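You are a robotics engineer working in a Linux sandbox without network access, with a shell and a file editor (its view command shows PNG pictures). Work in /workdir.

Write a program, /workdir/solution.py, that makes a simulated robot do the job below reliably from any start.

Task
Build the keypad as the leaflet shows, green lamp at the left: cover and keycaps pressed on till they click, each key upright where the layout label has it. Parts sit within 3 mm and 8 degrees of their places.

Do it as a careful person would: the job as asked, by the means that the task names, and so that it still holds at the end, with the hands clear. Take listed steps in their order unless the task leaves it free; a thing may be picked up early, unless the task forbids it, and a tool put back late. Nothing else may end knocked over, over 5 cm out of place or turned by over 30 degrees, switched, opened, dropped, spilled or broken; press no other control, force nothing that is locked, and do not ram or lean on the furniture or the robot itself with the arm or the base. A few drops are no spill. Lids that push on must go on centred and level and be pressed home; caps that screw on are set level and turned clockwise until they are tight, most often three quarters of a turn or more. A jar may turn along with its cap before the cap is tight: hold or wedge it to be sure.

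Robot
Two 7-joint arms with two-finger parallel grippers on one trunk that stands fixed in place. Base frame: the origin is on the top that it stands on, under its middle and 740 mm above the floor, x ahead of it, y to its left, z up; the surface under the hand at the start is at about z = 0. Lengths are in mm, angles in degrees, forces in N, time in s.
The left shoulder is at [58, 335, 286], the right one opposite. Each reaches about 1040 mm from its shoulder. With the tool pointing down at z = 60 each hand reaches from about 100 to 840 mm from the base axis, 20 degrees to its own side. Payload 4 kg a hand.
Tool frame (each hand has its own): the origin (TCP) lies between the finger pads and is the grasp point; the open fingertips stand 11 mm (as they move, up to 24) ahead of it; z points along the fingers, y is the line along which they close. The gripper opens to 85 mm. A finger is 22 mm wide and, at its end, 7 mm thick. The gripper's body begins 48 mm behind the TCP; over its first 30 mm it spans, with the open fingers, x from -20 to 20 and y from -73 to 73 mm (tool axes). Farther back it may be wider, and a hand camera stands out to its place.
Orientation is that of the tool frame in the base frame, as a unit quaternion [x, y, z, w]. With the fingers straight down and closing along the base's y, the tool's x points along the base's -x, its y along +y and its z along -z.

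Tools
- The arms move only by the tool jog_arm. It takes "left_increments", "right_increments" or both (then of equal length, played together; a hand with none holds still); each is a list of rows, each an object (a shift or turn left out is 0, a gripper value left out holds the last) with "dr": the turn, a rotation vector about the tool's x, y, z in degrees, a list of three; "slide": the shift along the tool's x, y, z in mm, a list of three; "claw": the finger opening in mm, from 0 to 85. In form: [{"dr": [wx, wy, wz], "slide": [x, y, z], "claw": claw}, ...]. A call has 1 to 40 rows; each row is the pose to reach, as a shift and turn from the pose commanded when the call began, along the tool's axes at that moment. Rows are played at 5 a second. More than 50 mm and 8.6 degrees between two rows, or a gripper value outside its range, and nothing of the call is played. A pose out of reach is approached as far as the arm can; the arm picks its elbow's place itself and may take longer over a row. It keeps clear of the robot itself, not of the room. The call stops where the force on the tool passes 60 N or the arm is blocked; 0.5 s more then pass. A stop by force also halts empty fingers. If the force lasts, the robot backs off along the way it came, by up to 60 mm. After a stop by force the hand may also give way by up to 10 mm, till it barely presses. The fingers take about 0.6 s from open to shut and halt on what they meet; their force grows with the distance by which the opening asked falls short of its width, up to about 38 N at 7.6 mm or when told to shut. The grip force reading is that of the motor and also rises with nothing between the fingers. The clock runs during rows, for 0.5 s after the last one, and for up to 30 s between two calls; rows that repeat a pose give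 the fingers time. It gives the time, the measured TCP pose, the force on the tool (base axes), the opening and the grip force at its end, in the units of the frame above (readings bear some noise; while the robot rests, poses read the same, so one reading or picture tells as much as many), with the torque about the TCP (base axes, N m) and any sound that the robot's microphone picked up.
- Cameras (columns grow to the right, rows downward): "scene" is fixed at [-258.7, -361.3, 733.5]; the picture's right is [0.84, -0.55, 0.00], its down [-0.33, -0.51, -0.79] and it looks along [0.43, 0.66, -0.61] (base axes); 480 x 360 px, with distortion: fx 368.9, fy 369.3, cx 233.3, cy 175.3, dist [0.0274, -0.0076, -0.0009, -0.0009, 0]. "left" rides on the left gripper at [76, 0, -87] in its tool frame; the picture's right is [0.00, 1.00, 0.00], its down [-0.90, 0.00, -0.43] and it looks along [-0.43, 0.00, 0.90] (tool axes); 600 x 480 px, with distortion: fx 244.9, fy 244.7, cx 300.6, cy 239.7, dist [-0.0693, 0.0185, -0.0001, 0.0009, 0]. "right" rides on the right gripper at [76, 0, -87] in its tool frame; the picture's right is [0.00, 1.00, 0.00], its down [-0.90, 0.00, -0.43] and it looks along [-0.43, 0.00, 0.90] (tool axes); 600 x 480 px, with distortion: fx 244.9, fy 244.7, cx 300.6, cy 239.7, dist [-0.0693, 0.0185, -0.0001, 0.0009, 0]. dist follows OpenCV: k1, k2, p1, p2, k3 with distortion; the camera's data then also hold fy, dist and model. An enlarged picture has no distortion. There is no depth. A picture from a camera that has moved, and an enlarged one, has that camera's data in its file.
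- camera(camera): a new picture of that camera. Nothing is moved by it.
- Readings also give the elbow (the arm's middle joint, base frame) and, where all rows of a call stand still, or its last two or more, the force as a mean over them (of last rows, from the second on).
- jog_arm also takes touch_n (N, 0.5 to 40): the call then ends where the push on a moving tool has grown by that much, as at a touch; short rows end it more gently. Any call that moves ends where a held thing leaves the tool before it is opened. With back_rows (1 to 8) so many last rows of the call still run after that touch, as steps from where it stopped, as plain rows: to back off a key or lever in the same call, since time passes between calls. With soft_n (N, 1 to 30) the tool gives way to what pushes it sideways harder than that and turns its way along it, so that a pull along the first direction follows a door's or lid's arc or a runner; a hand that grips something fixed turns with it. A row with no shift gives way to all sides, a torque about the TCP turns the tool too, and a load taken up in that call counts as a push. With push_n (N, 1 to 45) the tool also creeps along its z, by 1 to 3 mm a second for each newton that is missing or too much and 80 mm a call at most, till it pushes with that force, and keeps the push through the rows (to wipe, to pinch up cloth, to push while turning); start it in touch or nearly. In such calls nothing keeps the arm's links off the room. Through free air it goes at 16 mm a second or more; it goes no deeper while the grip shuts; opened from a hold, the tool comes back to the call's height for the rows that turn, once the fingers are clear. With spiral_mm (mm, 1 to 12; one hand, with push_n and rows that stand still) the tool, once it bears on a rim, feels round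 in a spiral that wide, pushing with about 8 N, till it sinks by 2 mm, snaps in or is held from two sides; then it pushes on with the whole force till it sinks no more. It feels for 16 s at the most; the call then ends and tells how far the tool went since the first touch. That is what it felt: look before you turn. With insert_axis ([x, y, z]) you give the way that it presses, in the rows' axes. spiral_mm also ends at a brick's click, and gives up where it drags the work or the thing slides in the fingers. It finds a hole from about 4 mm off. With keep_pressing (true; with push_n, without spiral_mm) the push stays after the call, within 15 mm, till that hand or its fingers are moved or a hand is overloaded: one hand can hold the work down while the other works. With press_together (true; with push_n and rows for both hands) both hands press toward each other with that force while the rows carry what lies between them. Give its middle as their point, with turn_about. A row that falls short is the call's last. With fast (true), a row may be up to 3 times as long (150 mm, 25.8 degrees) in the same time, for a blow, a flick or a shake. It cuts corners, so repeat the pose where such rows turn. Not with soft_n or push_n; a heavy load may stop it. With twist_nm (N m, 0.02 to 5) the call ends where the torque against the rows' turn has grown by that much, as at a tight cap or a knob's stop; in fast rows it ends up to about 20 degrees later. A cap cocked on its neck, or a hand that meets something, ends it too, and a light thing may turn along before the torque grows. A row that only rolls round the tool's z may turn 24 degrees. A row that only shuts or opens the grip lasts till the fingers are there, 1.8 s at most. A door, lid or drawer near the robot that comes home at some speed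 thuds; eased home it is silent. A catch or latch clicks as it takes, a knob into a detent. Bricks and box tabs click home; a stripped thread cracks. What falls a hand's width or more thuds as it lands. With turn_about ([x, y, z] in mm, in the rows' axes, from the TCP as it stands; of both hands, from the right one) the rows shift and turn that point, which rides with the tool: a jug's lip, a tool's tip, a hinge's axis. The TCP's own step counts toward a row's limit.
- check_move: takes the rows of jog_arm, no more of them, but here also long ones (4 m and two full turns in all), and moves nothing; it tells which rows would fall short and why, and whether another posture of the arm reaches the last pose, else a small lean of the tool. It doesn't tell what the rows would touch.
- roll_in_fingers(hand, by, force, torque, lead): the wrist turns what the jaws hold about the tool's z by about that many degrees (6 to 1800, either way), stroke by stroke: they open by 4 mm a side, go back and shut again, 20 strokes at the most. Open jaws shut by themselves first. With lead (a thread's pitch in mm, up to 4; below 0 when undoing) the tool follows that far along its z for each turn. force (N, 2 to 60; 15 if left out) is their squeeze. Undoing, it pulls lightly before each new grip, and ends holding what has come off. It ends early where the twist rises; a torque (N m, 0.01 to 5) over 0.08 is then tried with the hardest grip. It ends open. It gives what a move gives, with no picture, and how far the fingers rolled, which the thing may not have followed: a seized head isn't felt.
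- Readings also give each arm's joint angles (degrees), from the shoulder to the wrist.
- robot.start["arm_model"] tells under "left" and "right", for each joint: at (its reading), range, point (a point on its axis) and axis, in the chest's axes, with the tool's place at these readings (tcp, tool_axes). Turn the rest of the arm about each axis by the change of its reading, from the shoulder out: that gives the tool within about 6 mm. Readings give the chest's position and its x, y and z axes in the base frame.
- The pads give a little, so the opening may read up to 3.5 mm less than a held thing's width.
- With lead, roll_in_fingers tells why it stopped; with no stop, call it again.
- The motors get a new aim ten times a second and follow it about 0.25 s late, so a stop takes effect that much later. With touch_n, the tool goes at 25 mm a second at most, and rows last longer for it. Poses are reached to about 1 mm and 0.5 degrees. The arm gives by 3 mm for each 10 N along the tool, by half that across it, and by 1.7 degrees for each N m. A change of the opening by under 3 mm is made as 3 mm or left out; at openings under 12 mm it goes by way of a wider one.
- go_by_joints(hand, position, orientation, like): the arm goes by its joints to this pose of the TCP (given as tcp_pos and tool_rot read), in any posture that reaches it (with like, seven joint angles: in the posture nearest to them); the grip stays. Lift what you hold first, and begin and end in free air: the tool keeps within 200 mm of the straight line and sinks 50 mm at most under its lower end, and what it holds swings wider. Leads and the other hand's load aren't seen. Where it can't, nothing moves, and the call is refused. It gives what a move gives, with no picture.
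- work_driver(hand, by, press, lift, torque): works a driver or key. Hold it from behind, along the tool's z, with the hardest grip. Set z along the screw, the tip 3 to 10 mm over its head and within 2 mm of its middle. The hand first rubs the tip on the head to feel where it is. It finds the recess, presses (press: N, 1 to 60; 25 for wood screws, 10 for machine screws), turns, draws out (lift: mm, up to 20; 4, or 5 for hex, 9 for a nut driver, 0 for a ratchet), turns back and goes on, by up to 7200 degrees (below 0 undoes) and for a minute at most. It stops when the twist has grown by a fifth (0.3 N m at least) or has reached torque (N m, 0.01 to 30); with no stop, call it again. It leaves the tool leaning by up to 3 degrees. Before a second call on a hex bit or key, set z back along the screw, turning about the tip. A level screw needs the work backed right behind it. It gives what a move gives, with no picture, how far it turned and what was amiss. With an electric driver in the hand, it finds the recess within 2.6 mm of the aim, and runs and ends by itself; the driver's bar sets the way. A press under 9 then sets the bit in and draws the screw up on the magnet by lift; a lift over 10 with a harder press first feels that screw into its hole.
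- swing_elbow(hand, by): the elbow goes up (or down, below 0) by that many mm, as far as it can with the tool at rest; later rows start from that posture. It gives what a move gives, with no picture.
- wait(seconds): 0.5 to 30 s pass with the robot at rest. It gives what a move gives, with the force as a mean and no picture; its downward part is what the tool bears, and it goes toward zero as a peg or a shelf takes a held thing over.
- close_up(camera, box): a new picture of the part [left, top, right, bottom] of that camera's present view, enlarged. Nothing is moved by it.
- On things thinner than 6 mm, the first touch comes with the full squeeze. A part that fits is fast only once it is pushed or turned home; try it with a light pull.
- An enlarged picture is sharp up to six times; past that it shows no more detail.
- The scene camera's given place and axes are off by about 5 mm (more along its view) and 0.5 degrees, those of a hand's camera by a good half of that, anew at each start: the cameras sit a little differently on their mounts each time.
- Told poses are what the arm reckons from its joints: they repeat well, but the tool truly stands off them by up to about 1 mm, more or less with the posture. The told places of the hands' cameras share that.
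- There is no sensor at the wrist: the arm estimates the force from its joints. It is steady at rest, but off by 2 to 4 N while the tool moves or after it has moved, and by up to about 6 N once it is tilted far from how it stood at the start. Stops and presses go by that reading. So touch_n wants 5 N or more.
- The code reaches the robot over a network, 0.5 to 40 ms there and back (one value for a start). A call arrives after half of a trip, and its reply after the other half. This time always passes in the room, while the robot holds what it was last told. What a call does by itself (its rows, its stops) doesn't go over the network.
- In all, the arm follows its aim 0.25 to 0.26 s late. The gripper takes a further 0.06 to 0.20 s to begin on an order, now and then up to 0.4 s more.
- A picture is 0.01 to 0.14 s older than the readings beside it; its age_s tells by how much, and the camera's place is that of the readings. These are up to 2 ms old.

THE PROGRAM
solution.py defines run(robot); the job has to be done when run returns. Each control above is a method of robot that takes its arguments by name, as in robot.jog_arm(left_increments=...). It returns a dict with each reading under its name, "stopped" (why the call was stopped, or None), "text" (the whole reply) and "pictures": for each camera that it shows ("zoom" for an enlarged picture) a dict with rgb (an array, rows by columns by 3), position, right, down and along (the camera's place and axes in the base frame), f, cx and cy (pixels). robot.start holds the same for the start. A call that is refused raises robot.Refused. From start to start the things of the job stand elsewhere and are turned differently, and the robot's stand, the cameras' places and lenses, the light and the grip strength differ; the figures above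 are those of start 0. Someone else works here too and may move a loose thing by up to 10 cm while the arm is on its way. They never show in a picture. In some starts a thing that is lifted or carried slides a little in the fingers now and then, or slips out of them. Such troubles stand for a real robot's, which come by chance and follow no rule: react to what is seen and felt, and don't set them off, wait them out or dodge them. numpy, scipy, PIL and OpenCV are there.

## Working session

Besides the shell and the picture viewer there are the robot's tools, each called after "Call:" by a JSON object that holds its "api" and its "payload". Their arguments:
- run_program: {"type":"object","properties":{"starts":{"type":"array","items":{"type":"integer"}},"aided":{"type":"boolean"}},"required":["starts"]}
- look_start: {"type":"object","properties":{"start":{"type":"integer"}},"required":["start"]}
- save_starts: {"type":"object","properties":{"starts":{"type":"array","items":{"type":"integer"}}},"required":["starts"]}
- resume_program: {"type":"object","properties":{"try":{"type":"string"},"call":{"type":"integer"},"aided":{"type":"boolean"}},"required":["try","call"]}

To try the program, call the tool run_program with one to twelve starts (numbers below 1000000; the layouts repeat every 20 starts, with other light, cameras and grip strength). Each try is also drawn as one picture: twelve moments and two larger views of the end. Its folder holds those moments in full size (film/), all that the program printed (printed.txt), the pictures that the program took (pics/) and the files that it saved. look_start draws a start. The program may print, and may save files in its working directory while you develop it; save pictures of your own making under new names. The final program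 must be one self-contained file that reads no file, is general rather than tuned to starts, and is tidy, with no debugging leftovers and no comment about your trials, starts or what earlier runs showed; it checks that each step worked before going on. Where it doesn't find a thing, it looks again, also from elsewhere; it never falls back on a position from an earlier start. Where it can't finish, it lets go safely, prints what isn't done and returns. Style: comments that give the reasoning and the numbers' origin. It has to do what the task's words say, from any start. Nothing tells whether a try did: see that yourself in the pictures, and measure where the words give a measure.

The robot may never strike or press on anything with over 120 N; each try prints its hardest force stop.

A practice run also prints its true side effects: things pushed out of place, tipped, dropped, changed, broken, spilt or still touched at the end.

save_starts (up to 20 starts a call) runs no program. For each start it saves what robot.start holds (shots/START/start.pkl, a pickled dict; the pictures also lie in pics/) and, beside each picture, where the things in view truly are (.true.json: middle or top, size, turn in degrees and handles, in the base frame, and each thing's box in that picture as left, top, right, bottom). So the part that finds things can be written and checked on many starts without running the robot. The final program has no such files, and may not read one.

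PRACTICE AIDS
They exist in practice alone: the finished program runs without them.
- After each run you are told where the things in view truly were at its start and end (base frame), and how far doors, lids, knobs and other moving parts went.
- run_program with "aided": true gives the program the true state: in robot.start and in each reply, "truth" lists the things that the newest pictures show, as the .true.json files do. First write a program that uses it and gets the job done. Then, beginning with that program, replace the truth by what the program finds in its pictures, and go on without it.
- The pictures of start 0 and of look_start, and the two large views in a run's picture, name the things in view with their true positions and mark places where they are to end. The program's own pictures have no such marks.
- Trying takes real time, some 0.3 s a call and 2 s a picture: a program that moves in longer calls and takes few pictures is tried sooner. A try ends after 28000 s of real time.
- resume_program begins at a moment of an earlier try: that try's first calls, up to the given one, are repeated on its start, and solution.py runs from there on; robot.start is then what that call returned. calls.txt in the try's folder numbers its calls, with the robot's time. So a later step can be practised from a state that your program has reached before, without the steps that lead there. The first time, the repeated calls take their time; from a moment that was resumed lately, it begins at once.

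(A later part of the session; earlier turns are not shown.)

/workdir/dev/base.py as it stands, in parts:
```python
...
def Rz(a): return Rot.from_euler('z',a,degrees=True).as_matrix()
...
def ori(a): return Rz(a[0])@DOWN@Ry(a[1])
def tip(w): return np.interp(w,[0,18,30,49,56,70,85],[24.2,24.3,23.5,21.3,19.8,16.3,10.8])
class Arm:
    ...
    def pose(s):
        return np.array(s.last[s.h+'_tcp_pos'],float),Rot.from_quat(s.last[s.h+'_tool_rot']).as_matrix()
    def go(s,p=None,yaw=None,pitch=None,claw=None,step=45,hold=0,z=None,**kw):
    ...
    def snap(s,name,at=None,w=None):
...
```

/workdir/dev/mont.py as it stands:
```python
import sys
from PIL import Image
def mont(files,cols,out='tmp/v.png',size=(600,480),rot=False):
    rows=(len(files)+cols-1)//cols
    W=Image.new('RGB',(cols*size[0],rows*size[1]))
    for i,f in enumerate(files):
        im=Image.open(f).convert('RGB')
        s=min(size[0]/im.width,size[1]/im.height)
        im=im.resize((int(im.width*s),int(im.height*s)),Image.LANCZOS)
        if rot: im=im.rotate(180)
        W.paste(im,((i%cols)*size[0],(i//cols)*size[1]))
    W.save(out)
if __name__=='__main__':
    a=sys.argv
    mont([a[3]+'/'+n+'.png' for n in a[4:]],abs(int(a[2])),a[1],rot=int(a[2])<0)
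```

Call:
{"api": "resume_program", "payload": {"try": "runs/010_start0", "call": 54, "aided": true}}

```text
start 0: the program ran to its end; ended at 89 s after 15 calls; force stops 0; side effects: none; picture: runs/016_start0/film.png
truly, at the start (base frame, mm): keypad back plate middle [38.0, 636.0, 7.0], turned 105.0 degrees; keypad circuit sheet middle [382.0, 630.0, 28.0], turned -91.0 degrees; rubber dome sheet middle [300.0, 634.0, 31.0], turned -89.0 degrees; keypad cover middle [384.0, 339.0, 8.0], turned -89.0 degrees; keycap middle [263.0, -65.0, 12.0], turned -99.0 degrees; keycap middle [216.0, -59.0, 12.0], turned -93.0 degrees; keycap middle [314.0, -71.0, 12.0], turned -96.0 degrees; keycap middle [229.0, 44.0, 12.0], turned -101.0 degrees; keycap middle [361.0, -80.0, 12.0], turned -96.0 degrees; keycap middle [326.0, 26.0, 12.0], turned -93.0 degrees; keycap middle [319.0, -23.0, 12.0], turned -95.0 degrees; keycap middle [222.0, -6.0, 12.0], turned -99.0 degrees; keycap middle [285.0, 86.0, 12.0], turned -94.0 degrees; keycap middle [383.0, 71.0, 12.0], turned -95.0 degrees; keycap middle [272.0, -15.0, 12.0], turned -102.0 degrees; keycap middle [237.0, 92.0, 12.0], turned -98.0 degrees
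truly, at the end (base frame, mm): keypad back plate middle [275.0, 332.0, 19.0], turned -90.0 degrees; keypad circuit sheet middle [275.0, 337.0, 20.0], turned -90.0 degrees; rubber dome sheet middle [300.0, 635.0, 31.0], turned -89.0 degrees; keypad cover middle [384.0, 339.0, 8.0], turned -89.0 degrees; keycap middle [263.0, -65.0, 12.0], turned -99.0 degrees; keycap middle [216.0, -59.0, 12.0], turned -93.0 degrees; keycap middle [314.0, -71.0, 12.0], turned -96.0 degrees; keycap middle [229.0, 44.0, 12.0], turned -101.0 degrees; keycap middle [361.0, -80.0, 12.0], turned -96.0 degrees; keycap middle [326.0, 26.0, 12.0], turned -93.0 degrees; keycap middle [319.0, -23.0, 12.0], turned -95.0 degrees; keycap middle [222.0, -6.0, 12.0], turned -99.0 degrees; keycap middle [285.0, 86.0, 12.0], turned -94.0 degrees; keycap middle [383.0, 71.0, 12.0], turned -95.0 degrees; keycap middle [272.0, -15.0, 12.0], turned -102.0 degrees; keycap middle [237.0, 92.0, 12.0], turned -98.0 degrees
l go [301.17 584.1   90.  ] [-268.96  -22.  ] -> [301.3 584.5  89.5] aerr [-0.16 -0.17 -0.17] F [0.3, -0.2, 1.0] M [-0.09, 0.04, -0.02] w 64.4 0.1 t 71.1  
l go [314.   634.72  90.  ] [-178.96    0.  ] -> [314.2 635.2  88.5] aerr [-0.11 -0.12  0.22] F [-1.1, -3.5, 1.4] M [0.51, -0.03, -0.04] w 0.0 30.6 t 74.0  
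l go [314.24 621.22  64.  ] [-178.96    0.  ] -> [313.9 621.1  63.2] aerr [-0.11 -0.12  0.11] F [-1.0, 2.0, 2.4] M [-0.25, -0.3, 0.02] w 0.0 29.6 t 74.9  
l go [314.24 621.22  50.  ] [-178.96    0.  ] -> [314.1 621.7  57.3] aerr [-0.11 -0.12  0.11] F [-0.7, -0.7, 3.1] M [-0.09, -0.06, 0.2] w 0.0 30.1 t 77.7 stopped in row 11 (left hand): the force on the tool changed by as muc 
tip z 33.099999999999994
l go [314.1 621.7  70. ] [-178.96    0.  ] -> [314.2 621.4  70. ] aerr [-0.11 -0.23  0.11] F [-1.5, -2.1, 1.3] M [0.13, -0.27, -0.17] w 0.0 31.2 t 78.4  
l go [314.   634.72  70.  ] [-178.96    0.  ] -> [313.7 634.6  69.9] aerr [ 0.   -0.11  0.11] F [-2.5, -3.5, 1.8] M [0.43, -0.51, 0.05] w 44.5 0.0 t 79.6  
l go [314.   634.72  59.  ] [-178.96    0.  ] -> [313.6 634.4  59.1] aerr [ 0.   -0.11  0.11] F [-1.2, -1.6, 3.1] M [0.1, -0.1, 0.18] w 44.5 0.1 t 80.5  
l go [314.   634.72  47.  ] [-178.96    0.  ] -> [314.6 634.6  51.3] aerr [ 0.   -0.11  0.11] F [-0.7, 0.6, 2.8] M [-0.12, 0.07, 0.09] w 44.5 0.1 t 84.2 stopped in row 16 (left hand): the force on the tool changed by as muc 
tip z 29.421052631578945
l go [314.6 634.6  53.3] [-178.96    0.  ] -> [314.5 634.3  52.8] aerr [ 0.   -0.11  0.11] F [-0.6, 0.3, 2.0] M [-0.12, -0.01, 0.1] w 44.5 0.1 t 85.2  
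l go [314.6 634.6  53.3] [-178.96    0.  ] -> [315.2 634.4  57.3] aerr [ 0.23 -0.23  0.11] F [-2.0, -1.8, 8.6] M [-0.1, -0.23, -0.02] w 26.8 0.2 t 87.0  
l go [314.6 634.6  75. ] [-178.96    0.  ] -> [314.4 634.9  74.8] aerr [ 0.   -0.23  0.11] F [-0.5, -1.4, 0.8] M [0.09, 0.11, 0.01] w 26.5 0.0 t 88.6  
[([300.0, 635.0, 31.0], -89.0, 0, [28.0, 34.0])]
```

```bash
cd /workdir && python3 dev/mont.py tmp/v.png 3 runs/016_start0 a b c
```

```text
(no output)
```

View /workdir/tmp/v.png

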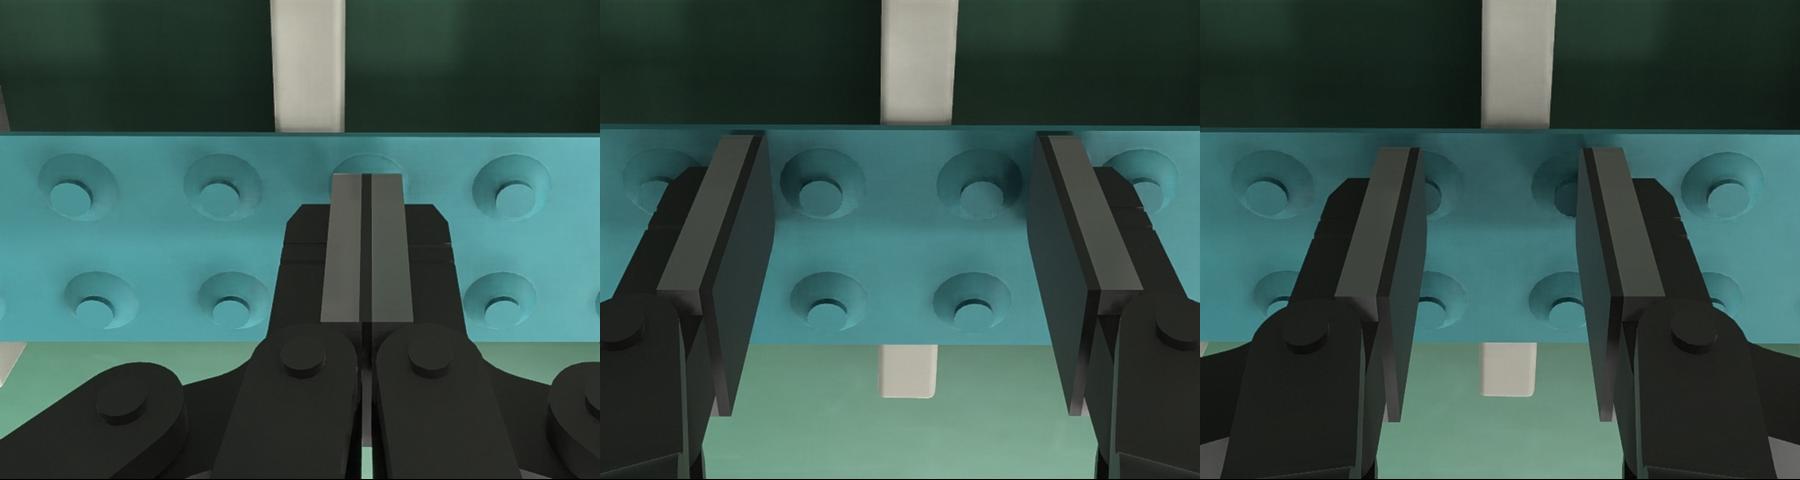

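```bash
cd /workdir && tail -3 runs/014_start0/calls.txt; tail -3 runs/013_start0/calls.txt; cp dev/base.py solution.py && cat >> solution.py <<'E'
def dome(r): return [(t['centre'],t['yaw'],t['tilt'],t['foot_top_z']) for t in r['truth'] if 'dome' in t['name'] or 'circ' in t['name'] or 'plate' in t['name']]
def run(robot):
    L=Arm(robot,'left'); L.p=np.array([274.9,286.5,130]); L.a=np.array([-270.,-22]); L.R=ori(L.a)
    J=np.array([274.5,337.5,0])
    L.go([290,337,110],-180,-15,claw=0)
    L.go([300,260,60]); print(dome(L.snap('a',J+[11,-108,22],160)))
    L.go([300,410,60]); L.snap('b',J+[11,108,22],160)
    L.go([280,337,70],hold=1); L.go(z=66)
    L.go(z=48,step=0.7,touch_n=6); print(dome(L.snap('c')))
    L.go(z=70)
    L.go([300,260,60]); print(dome(L.snap('d',J+[11,-108,22],160)))
    L.go([300,410,60]); L.snap('e',J+[11,108,22],160)
E
```

```text
81 94.5 s jog_arm
82 95.4 s jog_arm
83 95.4 s camera
90 100.3 s jog_arm
91 101.2 s jog_arm
92 101.2 s camera
```

Call:
{"api": "resume_program", "payload": {"try": "runs/014_start0", "call": 82, "aided": true}}

```text
start 0: the program ran to its end; ended at 111 s after 14 calls; force stops 0; side effects: none; picture: runs/017_start0/film.png
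truly, at the start (base frame, mm): keypad back plate middle [38.0, 636.0, 7.0], turned 105.0 degrees; keypad circuit sheet middle [382.0, 630.0, 28.0], turned -91.0 degrees; rubber dome sheet middle [300.0, 634.0, 31.0], turned -89.0 degrees; keypad cover middle [384.0, 339.0, 8.0], turned -89.0 degrees; keycap middle [263.0, -65.0, 12.0], turned -99.0 degrees; keycap middle [216.0, -59.0, 12.0], turned -93.0 degrees; keycap middle [314.0, -71.0, 12.0], turned -96.0 degrees; keycap middle [229.0, 44.0, 12.0], turned -101.0 degrees; keycap middle [361.0, -80.0, 12.0], turned -96.0 degrees; keycap middle [326.0, 26.0, 12.0], turned -93.0 degrees; keycap middle [319.0, -23.0, 12.0], turned -95.0 degrees; keycap middle [222.0, -6.0, 12.0], turned -99.0 degrees; keycap middle [285.0, 86.0, 12.0], turned -94.0 degrees; keycap middle [383.0, 71.0, 12.0], turned -95.0 degrees; keycap middle [272.0, -15.0, 12.0], turned -102.0 degrees; keycap middle [237.0, 92.0, 12.0], turned -98.0 degrees
truly, at the end (base frame, mm): keypad back plate middle [274.0, 332.0, 19.0], turned -90.0 degrees; keypad circuit sheet middle [274.0, 337.0, 20.0], turned -90.0 degrees; rubber dome sheet middle [272.0, 339.0, 27.0], turned -90.0 degrees; keypad cover middle [384.0, 339.0, 8.0], turned -89.0 degrees; keycap middle [263.0, -65.0, 12.0], turned -99.0 degrees; keycap middle [216.0, -59.0, 12.0], turned -93.0 degrees; keycap middle [314.0, -71.0, 12.0], turned -96.0 degrees; keycap middle [229.0, 44.0, 12.0], turned -101.0 degrees; keycap middle [361.0, -80.0, 12.0], turned -96.0 degrees; keycap middle [326.0, 26.0, 12.0], turned -93.0 degrees; keycap middle [319.0, -23.0, 12.0], turned -95.0 degrees; keycap middle [222.0, -6.0, 12.0], turned -99.0 degrees; keycap middle [285.0, 86.0, 12.0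], turned -94.0 degrees; keycap middle [383.0, 71.0, 12.0], turned -95.0 degrees; keycap middle [272.0, -15.0, 12.0], turned -102.0 degrees; keycap middle [237.0, 92.0, 12.0], turned -98.0 degrees
l go [290. 337. 110.] [-180.  -15.] -> [289.8 337.7 109.7] aerr [ 0.11  0.06 -0.01] F [-0.9, -2.0, 2.4] M [0.23, -0.18, -0.01] w 0.0 30.3 t 98.3  
l go [300. 260.  60.] [-180.  -15.] -> [300.  260.5  59.3] aerr [ 0.33  0.17 -0.16] F [-0.2, 0.4, 3.0] M [-0.24, 0.01, 0.24] w 0.0 30.1 t 99.4  
[([274.0, 332.0, 19.0], -90.0, 0, [12.0, 27.0]), ([274.0, 337.0, 20.0], -90.0, 0, [20.0, 21.0]), ([272.0, 339.0, 27.0], -90.0, 8, [21.0, 34.0])]
l go [300. 410.  60.] [-180.  -15.] -> [299.9 410.7  60. ] aerr [-0.01  0.06 -0.11] F [0.3, -1.5, 2.1] M [0.11, -0.17, -0.18] w 0.0 30.6 t 100.9  
l go [280. 337.  70.] [-180.  -15.] -> [278.9 337.2  69.8] aerr [ 0.21  0.06 -0.14] F [-0.1, -0.6, 1.4] M [0.0, 0.06, 0.05] w 0.0 30.0 t 102.1  
l go [280. 337.  66.] [-180.  -15.] -> [279.7 337.1  66.1] aerr [ 0.1   0.06 -0.13] F [-0.9, -0.3, 2.7] M [0.12, -0.33, 0.17] w 0.0 30.7 t 102.8  
l go [280. 337.  48.] [-180.  -15.] -> [280.3 337.2  53.2] aerr [ 0.1   0.06 -0.13] F [-0.9, 0.0, 4.7] M [-0.01, -0.27, 0.21] w 0.0 27.7 t 107.7 stopped in row 22 (left hand): the force on the tool changed by as muc 
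[([274.0, 332.0, 19.0], -90.0, 0, [12.0, 27.0]), ([274.0, 337.0, 20.0], -90.0, 0, [20.0, 21.0]), ([272.0, 339.0, 27.0], -90.0, 7, [21.0, 33.0])]
l go [280.3 337.2  70. ] [-180.  -15.] -> [279.7 337.5  69.8] aerr [ 0.1  -0.05 -0.13] F [0.2, -0.7, 0.9] M [0.05, -0.03, -0.04] w 0.0 30.3 t 108.4  
l go [300. 260.  60.] [-180.  -15.] -> [299.5 259.9  60.1] aerr [ 0.34  0.17 -0.04] F [-1.3, -0.6, 2.1] M [-0.15, -0.03, 0.16] w 0.0 30.5 t 109.3  
[([274.0, 332.0, 19.0], -90.0, 0, [12.0, 27.0]), ([274.0, 337.0, 20.0], -90.0, 0, [20.0, 21.0]), ([272.0, 339.0, 27.0], -90.0, 7, [21.0, 33.0])]
l go [300. 410.  60.] [-180.  -15.] -> [299.2 410.5  59.7] aerr [-0.24  0.06 -0.08] F [-1.2, -1.7, 0.3] M [0.27, -0.33, 0.03] w 0.0 30.4 t 110.7
```

```bash
cd /workdir && python3 dev/mont.py tmp/v.png -3 runs/017_start0 b a c e d
```

```text
(no output)
```

View /workdir/tmp/v.png

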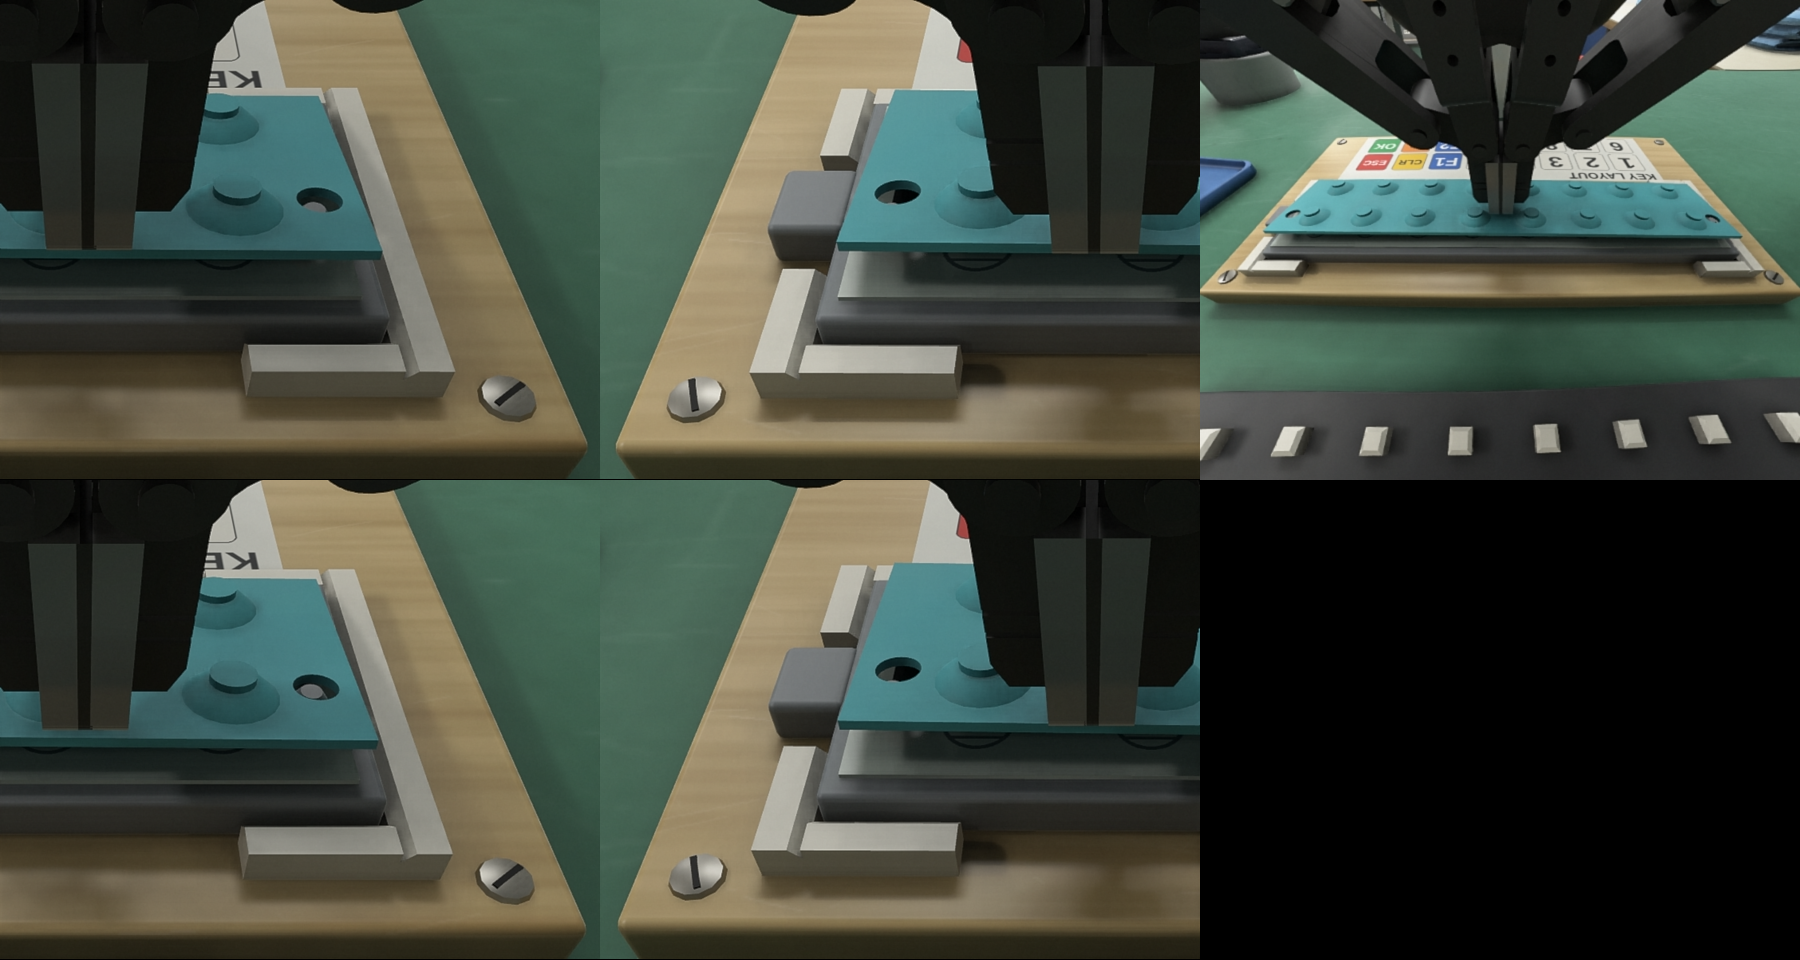

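```bash
cd /workdir && sed -n 70,78p runs/013_start0/calls.txt; cp dev/base.py solution.py && cat >> solution.py <<'E'
def dome(r): return [(t['centre'],t['yaw'],t['tilt'],t['foot_top_z']) for t in r['truth'] if 'dome' in t['name'] or 'circ' in t['name']]
def run(robot):
    L=Arm(robot,'left'); L.p=np.array([275.34,286.9,58]); L.a=np.array([-270.,-22]); L.R=ori(L.a)
    L.go([275.6,286.4,50.3],step=2,hold=1); print(dome(L.snap('a')))
    L.go(claw=62,hold=2); print(dome(L.snap('b')))
    L.go(z=70); print(dome(L.snap('c')))
E
```

```text
70 82.2 s jog_arm
71 83.8 s jog_arm
72 84.9 s jog_arm
73 86.2 s jog_arm
74 87.1 s jog_arm
75 88.0 s jog_arm
76 88.0 s camera
77 89.8 s jog_arm
78 89.8 s camera
```

Call:
{"api": "resume_program", "payload": {"try": "runs/013_start0", "call": 75, "aided": true}}

```text
start 0: the program ran to its end; ended at 92 s after 6 calls; force stops 0; side effects: none; picture: runs/018_start0/film.png
truly, at the start (base frame, mm): keypad back plate middle [38.0, 636.0, 7.0], turned 105.0 degrees; keypad circuit sheet middle [382.0, 630.0, 28.0], turned -91.0 degrees; rubber dome sheet middle [300.0, 634.0, 31.0], turned -89.0 degrees; keypad cover middle [384.0, 339.0, 8.0], turned -89.0 degrees; keycap middle [263.0, -65.0, 12.0], turned -99.0 degrees; keycap middle [216.0, -59.0, 12.0], turned -93.0 degrees; keycap middle [314.0, -71.0, 12.0], turned -96.0 degrees; keycap middle [229.0, 44.0, 12.0], turned -101.0 degrees; keycap middle [361.0, -80.0, 12.0], turned -96.0 degrees; keycap middle [326.0, 26.0, 12.0], turned -93.0 degrees; keycap middle [319.0, -23.0, 12.0], turned -95.0 degrees; keycap middle [222.0, -6.0, 12.0], turned -99.0 degrees; keycap middle [285.0, 86.0, 12.0], turned -94.0 degrees; keycap middle [383.0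, 71.0, 12.0], turned -95.0 degrees; keycap middle [272.0, -15.0, 12.0], turned -102.0 degrees; keycap middle [237.0, 92.0, 12.0], turned -98.0 degrees
truly, at the end (base frame, mm): keypad back plate middle [275.0, 332.0, 19.0], turned -90.0 degrees; keypad circuit sheet middle [275.0, 337.0, 20.0], turned -90.0 degrees; rubber dome sheet middle [276.0, 337.0, 24.0], turned -90.0 degrees; keypad cover middle [384.0, 339.0, 8.0], turned -89.0 degrees; keycap middle [263.0, -65.0, 12.0], turned -99.0 degrees; keycap middle [216.0, -59.0, 12.0], turned -93.0 degrees; keycap middle [314.0, -71.0, 12.0], turned -96.0 degrees; keycap middle [229.0, 44.0, 12.0], turned -101.0 degrees; keycap middle [361.0, -80.0, 12.0], turned -96.0 degrees; keycap middle [326.0, 26.0, 12.0], turned -93.0 degrees; keycap middle [319.0, -23.0, 12.0], turned -95.0 degrees; keycap middle [222.0, -6.0, 12.0], turned -99.0 degrees; keycap middle [285.0, 86.0, 12.0], turned -94.0 degrees; keycap middle [383.0, 71.0, 12.0], turned -95.0 degrees; keycap middle [272.0, -15.0, 12.0], turned -102.0 degrees; keycap middle [237.0, 92.0, 12.0], turned -98.0 degrees
l go [275.6 286.4  50.3] [-270.  -22.] -> [275.1 287.2  49.7] aerr [0.1  0.08 0.02] F [-1.5, -0.1, 2.5] M [-0.09, -0.18, 0.08] w 25.2 6.8 t 89.5  
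[([275.0, 337.0, 20.0], -90.0, 0, [20.0, 21.0]), ([275.0, 337.0, 32.0], -90.0, 0, [28.0, 35.0])]
l go [275.6 286.4  50.3] [-270.  -22.] -> [275.1 287.2  49.6] aerr [0.1  0.08 0.02] F [-1.4, 0.0, 2.8] M [-0.1, -0.19, 0.09] w 61.9 0.1 t 91.0  
[([275.0, 337.0, 20.0], -90.0, 0, [20.0, 21.0]), ([276.0, 337.0, 24.0], -90.0, 0, [21.0, 26.0])]
l go [275.6 286.4  70. ] [-270.  -22.] -> [275.4 287.   69.8] aerr [ 0.02  0.   -0.  ] F [0.3, -0.1, -1.2] M [0.01, 0.1, -0.18] w 61.9 0.2 t 91.8  
[([275.0, 337.0, 20.0], -90.0, 0, [20.0, 21.0]), ([276.0, 337.0, 24.0], -90.0, 0, [21.0, 26.0])]
```

```bash
cd /workdir && tail -2 runs/018_start0/calls.txt; cp dev/base.py solution.py && cat >> solution.py <<'E'
def tr(r,n): return [(t['centre'],t['yaw'],t['tilt'],t['foot_top_z']) for t in r['truth'] if n in t['name']]
def run(robot):
    L=Arm(robot,'left'); L.p=np.array([275.6,286.4,70]); L.a=np.array([-270.,-22]); L.R=ori(L.a)
    J=np.array([274.9,337.6,0])
    def settle(p):
        for i in range(2):
            e=np.array(p)-L.pose()[0]
            if np.abs(e[:2]).max()<0.3: break
            L.go(L.p+[e[0],e[1],0],hold=1)
    L.go(z=110); L.go([384,300,110],claw=70); L.go(z=70); c=tr(L.snap('a'),'cover'); print(c)
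    c,a=((383.69,338.88),-88.72) if c[0][0][0]==384 else (c[0][0][:2],c[0][1])
    u=42; pitch=-22; t=np.radians(pitch); drop=tip(56)*np.cos(t)+11*abs(np.sin(t))
    off=ori([a-180,pitch])@[0,0,tip(56)]; off[2]=0
    g=np.array([*c,0])+Rz(a)@[u,0,0]-off
    L.go(g+[0,0,70],a-180); L.go(g+[0,0,drop+2],step=8,hold=1); settle(g)
    L.go(claw=45,hold=3); print(tr(L.snap('b'),'cover'))
    L.go(z=40,step=5); L.go(z=80)
    t=J+Rz(-90-a)@(g-[*c,0])
    L.go(t+[0,0,80],-270); L.go(z=drop+2+34,hold=1); settle(t); print(tr(L.snap('c'),'cover'))
    L.go(z=drop+2+17,step=0.7,touch_n=6); print(tr(L.snap('d'),'cover'))
    L.go(claw=64,hold=2); print(tr(L.snap('e'),'cover'))
    L.go(z=90); L.go([290,337,90],-180,-15,claw=0); L.go([300,410,70]); L.snap('f',J+[11,108,22],160)
    o=ori([-180,-15])@[0,0,24.2]
    L.go(J+[0,0,70]-o*[1,1,0],hold=1); L.snap('g')
E
```

```text
80 91.8 s jog_arm
81 91.8 s camera
```

Call:
{"api": "resume_program", "payload": {"try": "runs/018_start0", "call": 80, "aided": true}}

```text
start 0: the program ran to its end; ended at 121 s after 27 calls; force stops 0; side effects: none; picture: runs/019_start0/film.png
truly, at the start (base frame, mm): keypad back plate middle [38.0, 636.0, 7.0], turned 105.0 degrees; keypad circuit sheet middle [382.0, 630.0, 28.0], turned -91.0 degrees; rubber dome sheet middle [300.0, 634.0, 31.0], turned -89.0 degrees; keypad cover middle [384.0, 339.0, 8.0], turned -89.0 degrees; keycap middle [263.0, -65.0, 12.0], turned -99.0 degrees; keycap middle [216.0, -59.0, 12.0], turned -93.0 degrees; keycap middle [314.0, -71.0, 12.0], turned -96.0 degrees; keycap middle [229.0, 44.0, 12.0], turned -101.0 degrees; keycap middle [361.0, -80.0, 12.0], turned -96.0 degrees; keycap middle [326.0, 26.0, 12.0], turned -93.0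 degrees; keycap middle [319.0, -23.0, 12.0], turned -95.0 degrees; keycap middle [222.0, -6.0, 12.0], turned -99.0 degrees; keycap middle [285.0, 86.0, 12.0], turned -94.0 degrees; keycap middle [383.0, 71.0, 12.0], turned -95.0 degrees; keycap middle [272.0, -15.0, 12.0], turned -102.0 degrees; keycap middle [237.0, 92.0, 12.0], turned -98.0 degrees
truly, at the end (base frame, mm): keypad back plate middle [275.0, 331.0, 19.0], turned -90.0 degrees; keypad cover middle [275.0, 337.0, 29.0], turned -90.0 degrees; keycap middle [263.0, -65.0, 12.0], turned -99.0 degrees; keycap middle [216.0, -59.0, 12.0], turned -93.0 degrees; keycap middle [314.0, -71.0, 12.0], turned -96.0 degrees; keycap middle [229.0, 44.0, 12.0], turned -101.0 degrees; keycap middle [361.0, -80.0, 12.0], turned -96.0 degrees; keycap middle [326.0, 26.0, 12.0], turned -93.0 degrees; keycap middle [319.0, -23.0, 12.0], turned -95.0 degrees; keycap middle [222.0, -6.0, 12.0], turned -99.0 degrees; keycap middle [285.0, 86.0, 12.0], turned -94.0 degrees; keycap middle [383.0, 71.0, 12.0], turned -95.0 degrees; keycap middle [272.0, -15.0, 12.0], turned -102.0 degrees; keycap middle [237.0, 92.0, 12.0], turned -98.0 degrees; keycap middle [376.0, 21.0, 12.0], turned -105.0 degrees; keycap middle [276.0, 33.0, 12.0], turned -93.0 degrees
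.1  24.2] aerr [-0.08 -0.03  0.12] F [-0.8, 1.0, 2.5] M [-0.26, -0.14, 0.01] w 70.0 0.1 t 99.4  
l go [384.28 289.43  24.48] [-268.72  -22.  ] -> [384.3 290.2  24.2] aerr [-0.06 -0.01  0.04] F [0.0, 0.2, 1.8] M [-0.1, -0.16, 0.08] w 70.0 0.1 t 100.3  
l go [384.28 289.43  24.48] [-268.72  -22.  ] -> [384.3 290.2  24.3] aerr [-0.07  0.15  0.07] F [0.0, 0.1, 2.1] M [-0.14, -0.17, 0.06] w 56.0 38.0 t 101.8  
[([383.0, 339.0, 8.0], -89.0, 0, [0.0, 16.0])]
l go [384.28 289.43  40.  ] [-268.72  -22.  ] -> [384.3 289.5  39.9] aerr [-0.24 -0.03  0.12] F [0.3, 0.3, -0.3] M [-0.09, 0.06, -0.16] w 56.0 38.2 t 103.1  
l go [384.28 289.43  80.  ] [-268.72  -22.  ] -> [384.4 290.   79.7] aerr [-0.08 -0.03  0.12] F [0.3, 1.0, 0.6] M [-0.12, -0.01, 0.02] w 56.0 38.0 t 104.0  
l go [274.9  288.18  80.  ] [-270.  -22.] -> [274.8 288.6  80.5] aerr [ 0.17 -0.16 -0.03] F [0.3, 1.6, -0.4] M [-0.12, -0.04, -0.16] w 56.0 37.9 t 105.1  
l go [274.9  288.18  58.48] [-270.  -22.] -> [274.6 288.5  57.5] aerr [ 0.17  0.   -0.  ] F [-0.1, 0.4, 2.5] M [-0.31, 0.1, 0.25] w 56.0 38.0 t 106.0  
l go [275.2  287.87  58.48] [-270.  -22.] -> [275.5 288.2  57.8] aerr [ 0.17 -0.16 -0.03] F [0.1, 1.7, 1.6] M [-0.57, 0.08, 0.11] w 56.0 37.7 t 106.9  
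l go [274.6  287.85  58.48] [-270.  -22.] -> [275.  288.5  57.7] aerr [ 0.17 -0.16 -0.03] F [0.2, 1.1, 0.7] M [-0.52, -0.02, 0.05] w 56.0 38.0 t 107.8  
[([275.0, 337.0, 42.0], -90.0, 0, [33.0, 51.0])]
l go [274.6  287.85  41.48] [-270.  -22.] -> [274.5 288.2  45.3] aerr [ 0.02  0.   -0.  ] F [-0.9, 0.7, 3.3] M [-0.22, -0.04, 0.02] w 56.0 37.6 t 113.0 stopped in row 23 (left hand): the force on the tool changed by as muc 
[([275.0, 337.0, 29.0], -90.0, 0, [21.0, 37.0])]
l go [274.5 288.2  45.3] [-270.  -22.] -> [274.5 288.2  45.3] aerr [ 0.02  0.   -0.  ] F [-0.9, 0.8, 2.3] M [-0.18, -0.06, 0.0] w 64.4 0.1 t 114.3  
[([275.0, 337.0, 29.0], -90.0, 0, [21.0, 37.0])]
l go [274.5 288.2  90. ] [-270.  -22.] -> [274.5 288.6  90.3] aerr [-0.14 -0.   -0.  ] F [-1.2, 1.3, -1.0] M [-0.31, -0.23, -0.15] w 64.4 0.1 t 115.2  
l go [290. 337.  90.] [-180.  -15.] -> [290.  337.2  89.9] aerr [-0.13 -0.05 -0.1 ] F [-1.6, -1.1, 1.5] M [-0.04, -0.3, -0.16] w 0.0 29.0 t 118.1  
l go [300. 410.  70.] [-180.  -15.] -> [299.9 409.1  69.3] aerr [-0.11  0.06  0.01] F [-2.4, 0.1, 2.5] M [-0.12, -0.15, 0.02] w 0.0 29.0 t 119.7  
l go [281.16 337.6   70.  ] [-180.  -15.] -> [280.8 337.2  69.8] aerr [0.01 0.06 0.11] F [-0.6, 1.1, 3.2] M [-0.05, -0.15, 0.05] w 0.0 29.0 t 121.0
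```

```bash
cd /workdir && python3 dev/mont.py tmp/v.png 3 runs/019_start0 a b c d f g; tail -2 runs/019_start0/calls.txt
```

```text
106 121.0 s jog_arm
107 121.0 s camera
```

View /workdir/tmp/v.png

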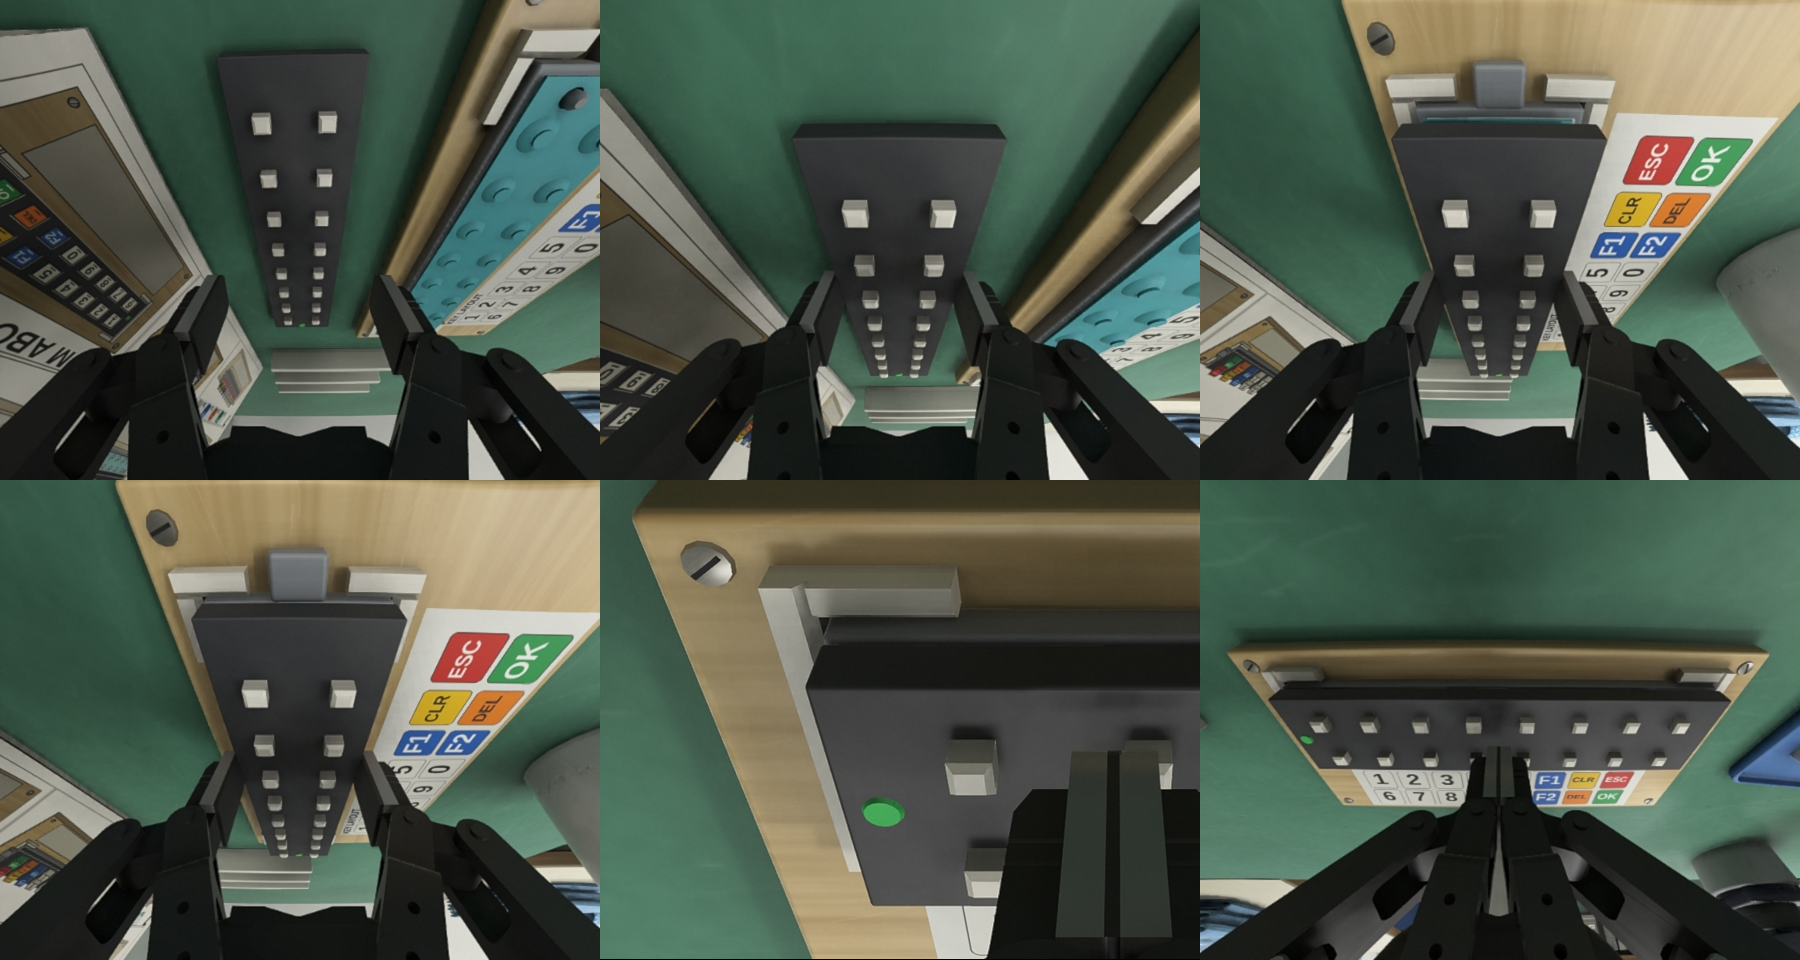

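```bash
cd /workdir && cp dev/base.py solution.py && cat >> solution.py <<'E'
def tr(r,n): return [(t['centre'],t['yaw'],t['tilt'],t['foot_top_z']) for t in r['truth'] if n in t['name']]
def run(robot):
    L=Arm(robot,'left'); L.p=np.array([281.16,337.6,70]); L.a=np.array([-180.,-15]); L.R=ori(L.a)
    J=np.array([274.9,337.6,0])
    L.go([272,337.6,64],hold=1)
    L.go(z=54,step=0.7,touch_n=6)
    for i in range(8):
        r=L.go(z=L.p[2]-1.5,step=1.5,hold=2)
        if 'click' in r['text'] or r['left_force'][2]>45: print(r.keys()); break
    print(tr(L.snap('a'),'cover'))
    L.go(z=62,hold=1);L.go(z=54,step=0.7,touch_n=6)
    L.go(z=90); print(tr(L.snap('b'),'cover'))
E
```

```text
(no output)
```

Call:
{"api": "resume_program", "payload": {"try": "runs/019_start0", "call": 106, "aided": true}}

```text
start 0: the program ran to its end; ended at 139 s after 15 calls; force stops 0; side effects: none; picture: runs/020_start0/film.png
truly, at the start (base frame, mm): keypad back plate middle [38.0, 636.0, 7.0], turned 105.0 degrees; keypad circuit sheet middle [382.0, 630.0, 28.0], turned -91.0 degrees; rubber dome sheet middle [300.0, 634.0, 31.0], turned -89.0 degrees; keypad cover middle [384.0, 339.0, 8.0], turned -89.0 degrees; keycap middle [263.0, -65.0, 12.0], turned -99.0 degrees; keycap middle [216.0, -59.0, 12.0], turned -93.0 degrees; keycap middle [314.0, -71.0, 12.0], turned -96.0 degrees; keycap middle [229.0, 44.0, 12.0], turned -101.0 degrees; keycap middle [361.0, -80.0, 12.0], turned -96.0 degrees; keycap middle [326.0, 26.0, 12.0], turned -93.0 degrees; keycap middle [319.0, -23.0, 12.0], turned -95.0 degrees; keycap middle [222.0, -6.0, 12.0], turned -99.0 degrees; keycap middle [285.0, 86.0, 12.0], turned -94.0 degrees; keycap middle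 [383.0, 71.0, 12.0], turned -95.0 degrees; keycap middle [272.0, -15.0, 12.0], turned -102.0 degrees; keycap middle [237.0, 92.0, 12.0], turned -98.0 degrees
truly, at the end (base frame, mm): keypad back plate middle [275.0, 331.0, 19.0], turned -90.0 degrees; keypad cover middle [275.0, 337.0, 29.0], turned -90.0 degrees; keycap middle [263.0, -65.0, 12.0], turned -99.0 degrees; keycap middle [216.0, -59.0, 12.0], turned -93.0 degrees; keycap middle [314.0, -71.0, 12.0], turned -96.0 degrees; keycap middle [229.0, 44.0, 12.0], turned -101.0 degrees; keycap middle [361.0, -80.0, 12.0], turned -96.0 degrees; keycap middle [326.0, 26.0, 12.0], turned -93.0 degrees; keycap middle [319.0, -23.0, 12.0], turned -95.0 degrees; keycap middle [222.0, -6.0, 12.0], turned -99.0 degrees; keycap middle [285.0, 86.0, 12.0], turned -94.0 degrees; keycap middle [383.0, 71.0, 12.0], turned -95.0 degrees; keycap middle [272.0, -15.0, 12.0], turned -102.0 degrees; keycap middle [237.0, 92.0, 12.0], turned -98.0 degrees; keycap middle [376.0, 21.0, 12.0], turned -105.0 degrees; keycap middle [276.0, 33.0, 12.0], turned -93.0 degrees
l go [272.  337.6  64. ] [-180.  -15.] -> [271.9 336.7  64.1] aerr [-0.1   0.06  0.13] F [1.1, -1.6, 2.0] M [0.27, 0.09, 0.07] w 0.0 29.2 t 122.1  
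l go [272.  337.6  54. ] [-180.  -15.] -> [272.4 337.5  57. ] aerr [-0.1   0.06  0.13] F [-0.9, -1.4, 3.2] M [-0.05, -0.13, 0.02] w 0.0 28.1 t 125.4 stopped in row 14 (left hand): the force on the tool changed by as muc 
l go [272.4 337.5  55.5] [-180.  -15.] -> [272.5 337.6  56.8] aerr [0.01 0.06 0.11] F [-1.0, -1.4, 5.0] M [-0.05, -0.13, 0.02] w 0.0 27.9 t 126.5  
l go [272.4 337.5  54. ] [-180.  -15.] -> [272.8 337.6  56.5] aerr [0.01 0.06 0.11] F [-1.4, -1.3, 10.9] M [-0.03, -0.14, 0.01] w 0.0 28.1 t 127.6  
l go [272.4 337.5  52.5] [-180.  -15.] -> [272.8 336.9  56.6] aerr [0.13 0.06 0.1 ] F [-1.2, -0.4, 13.9] M [0.07, -0.11, 0.05] w 0.0 27.7 t 128.7  
l go [272.4 337.5  51. ] [-180.  -15.] -> [272.8 337.1  56.1] aerr [0.13 0.06 0.1 ] F [-2.4, -1.6, 16.5] M [0.16, -0.02, 0.02] w 0.0 27.8 t 129.8  ['heard: snap']
l go [272.4 337.5  49.5] [-180.  -15.] -> [272.8 337.2  55.9] aerr [ 0.11  0.06 -0.01] F [-2.7, -1.7, 21.0] M [0.13, -0.02, 0.01] w 0.0 28.0 t 130.9  
l go [272.4 337.5  48. ] [-180.  -15.] -> [272.8 337.2  55.8] aerr [ 0.11  0.06 -0.01] F [-3.3, -1.4, 27.3] M [0.12, -0.02, 0.03] w 0.0 28.2 t 132.0  
l go [272.4 337.5  46.5] [-180.  -15.] -> [272.8 337.1  55.8] aerr [ 0.24 -0.07  0.08] F [-2.6, 0.4, 30.0] M [0.25, 0.01, 0.06] w 0.0 27.7 t 133.1  
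l go [272.4 337.5  45. ] [-180.  -15.] -> [272.9 337.2  55.7] aerr [ 0.23 -0.07 -0.03] F [-3.9, -1.3, 33.5] M [0.2, 0.03, 0.06] w 0.0 27.8 t 134.2  
[([275.0, 337.0, 28.0], -90.0, 0, [20.0, 37.0])]
l go [272.4 337.5  62. ] [-180.  -15.] -> [272.6 336.5  62.1] aerr [0.01 0.06 0.11] F [-0.4, -0.5, 0.9] M [0.01, 0.05, -0.06] w 0.0 29.2 t 135.2  ['heard: pop']
l go [272.4 337.5  54. ] [-180.  -15.] -> [272.7 336.8  57.2] aerr [-0.1   0.06  0.13] F [-0.9, -1.8, 2.6] M [0.06, -0.25, -0.02] w 0.0 28.1 t 138.1 stopped in row 12 (left hand): the force on the tool changed by as muc 
l go [272.7 336.8  90. ] [-180.  -15.] -> [271.8 336.7  89.7] aerr [ 0.01 -0.07  0.11] F [-0.3, -0.9, 0.9] M [0.06, 0.03, -0.23] w 0.0 28.7 t 138.8  
[([275.0, 337.0, 29.0], -90.0, 0, [21.0, 37.0])]
```

```bash
cd /workdir && ls runs/003_start0 runs/003_start0/pics | head -60; python3 dev/mont.py tmp/v.png 2 runs/008_start0 lf0 lf1
```

```text
runs/003_start0:
a0.pkl
a0.png
a1.pkl
a1.png
a2.pkl
a2.png
a3.pkl
a3.png
a4.pkl
a4.png
a5.pkl
a5.png
c0.pkl
c0.png
c1.pkl
c1.png
calls.txt
film
film.png
j0.pkl
j0.png
j1.pkl
j1.png
k0.pkl
k0.png
l0.pkl
l0.png
l1.pkl
l1.png
l2.pkl
l2.png
l3.pkl
l3.png
l4.pkl
l4.png
l5.pkl
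l5.png
m0.pkl
m0.png
m1.pkl
m1.png
m2.pkl
m2.png
p0.pkl
p0.png
p1.pkl
p1.png
pics
printed.txt
r0.pkl
r0.png
r1.pkl
r1.png
solution.py

runs/003_start0/pics:
000_left.json
000_left.png
000_right.json
```

View /workdir/tmp/v.png

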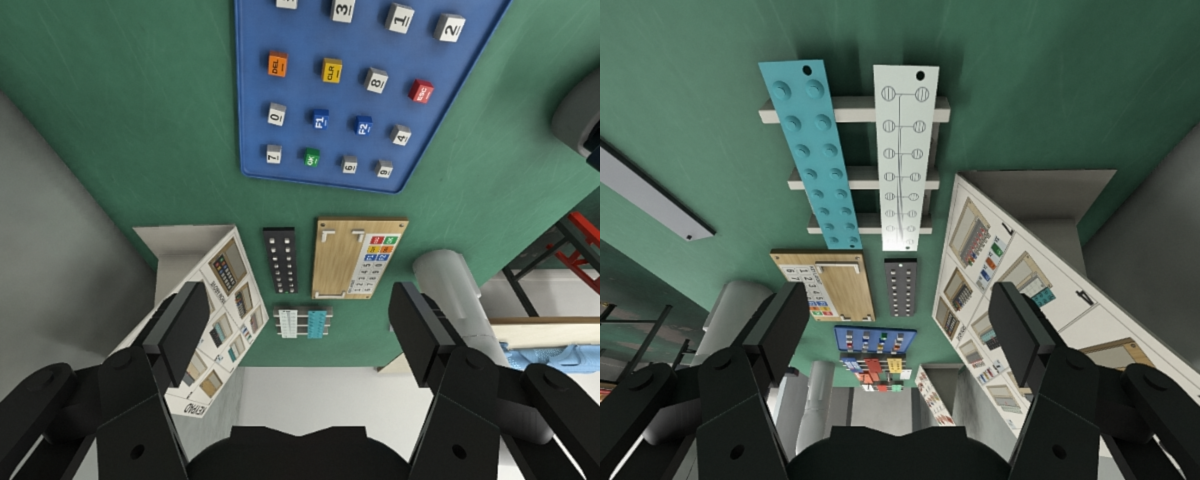

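```bash
cd /workdir && python3 dev/mont.py tmp/v.png 3 runs/003_start0 l0 l1 l2 l3 l4 l5
```

```text
(no output)
```

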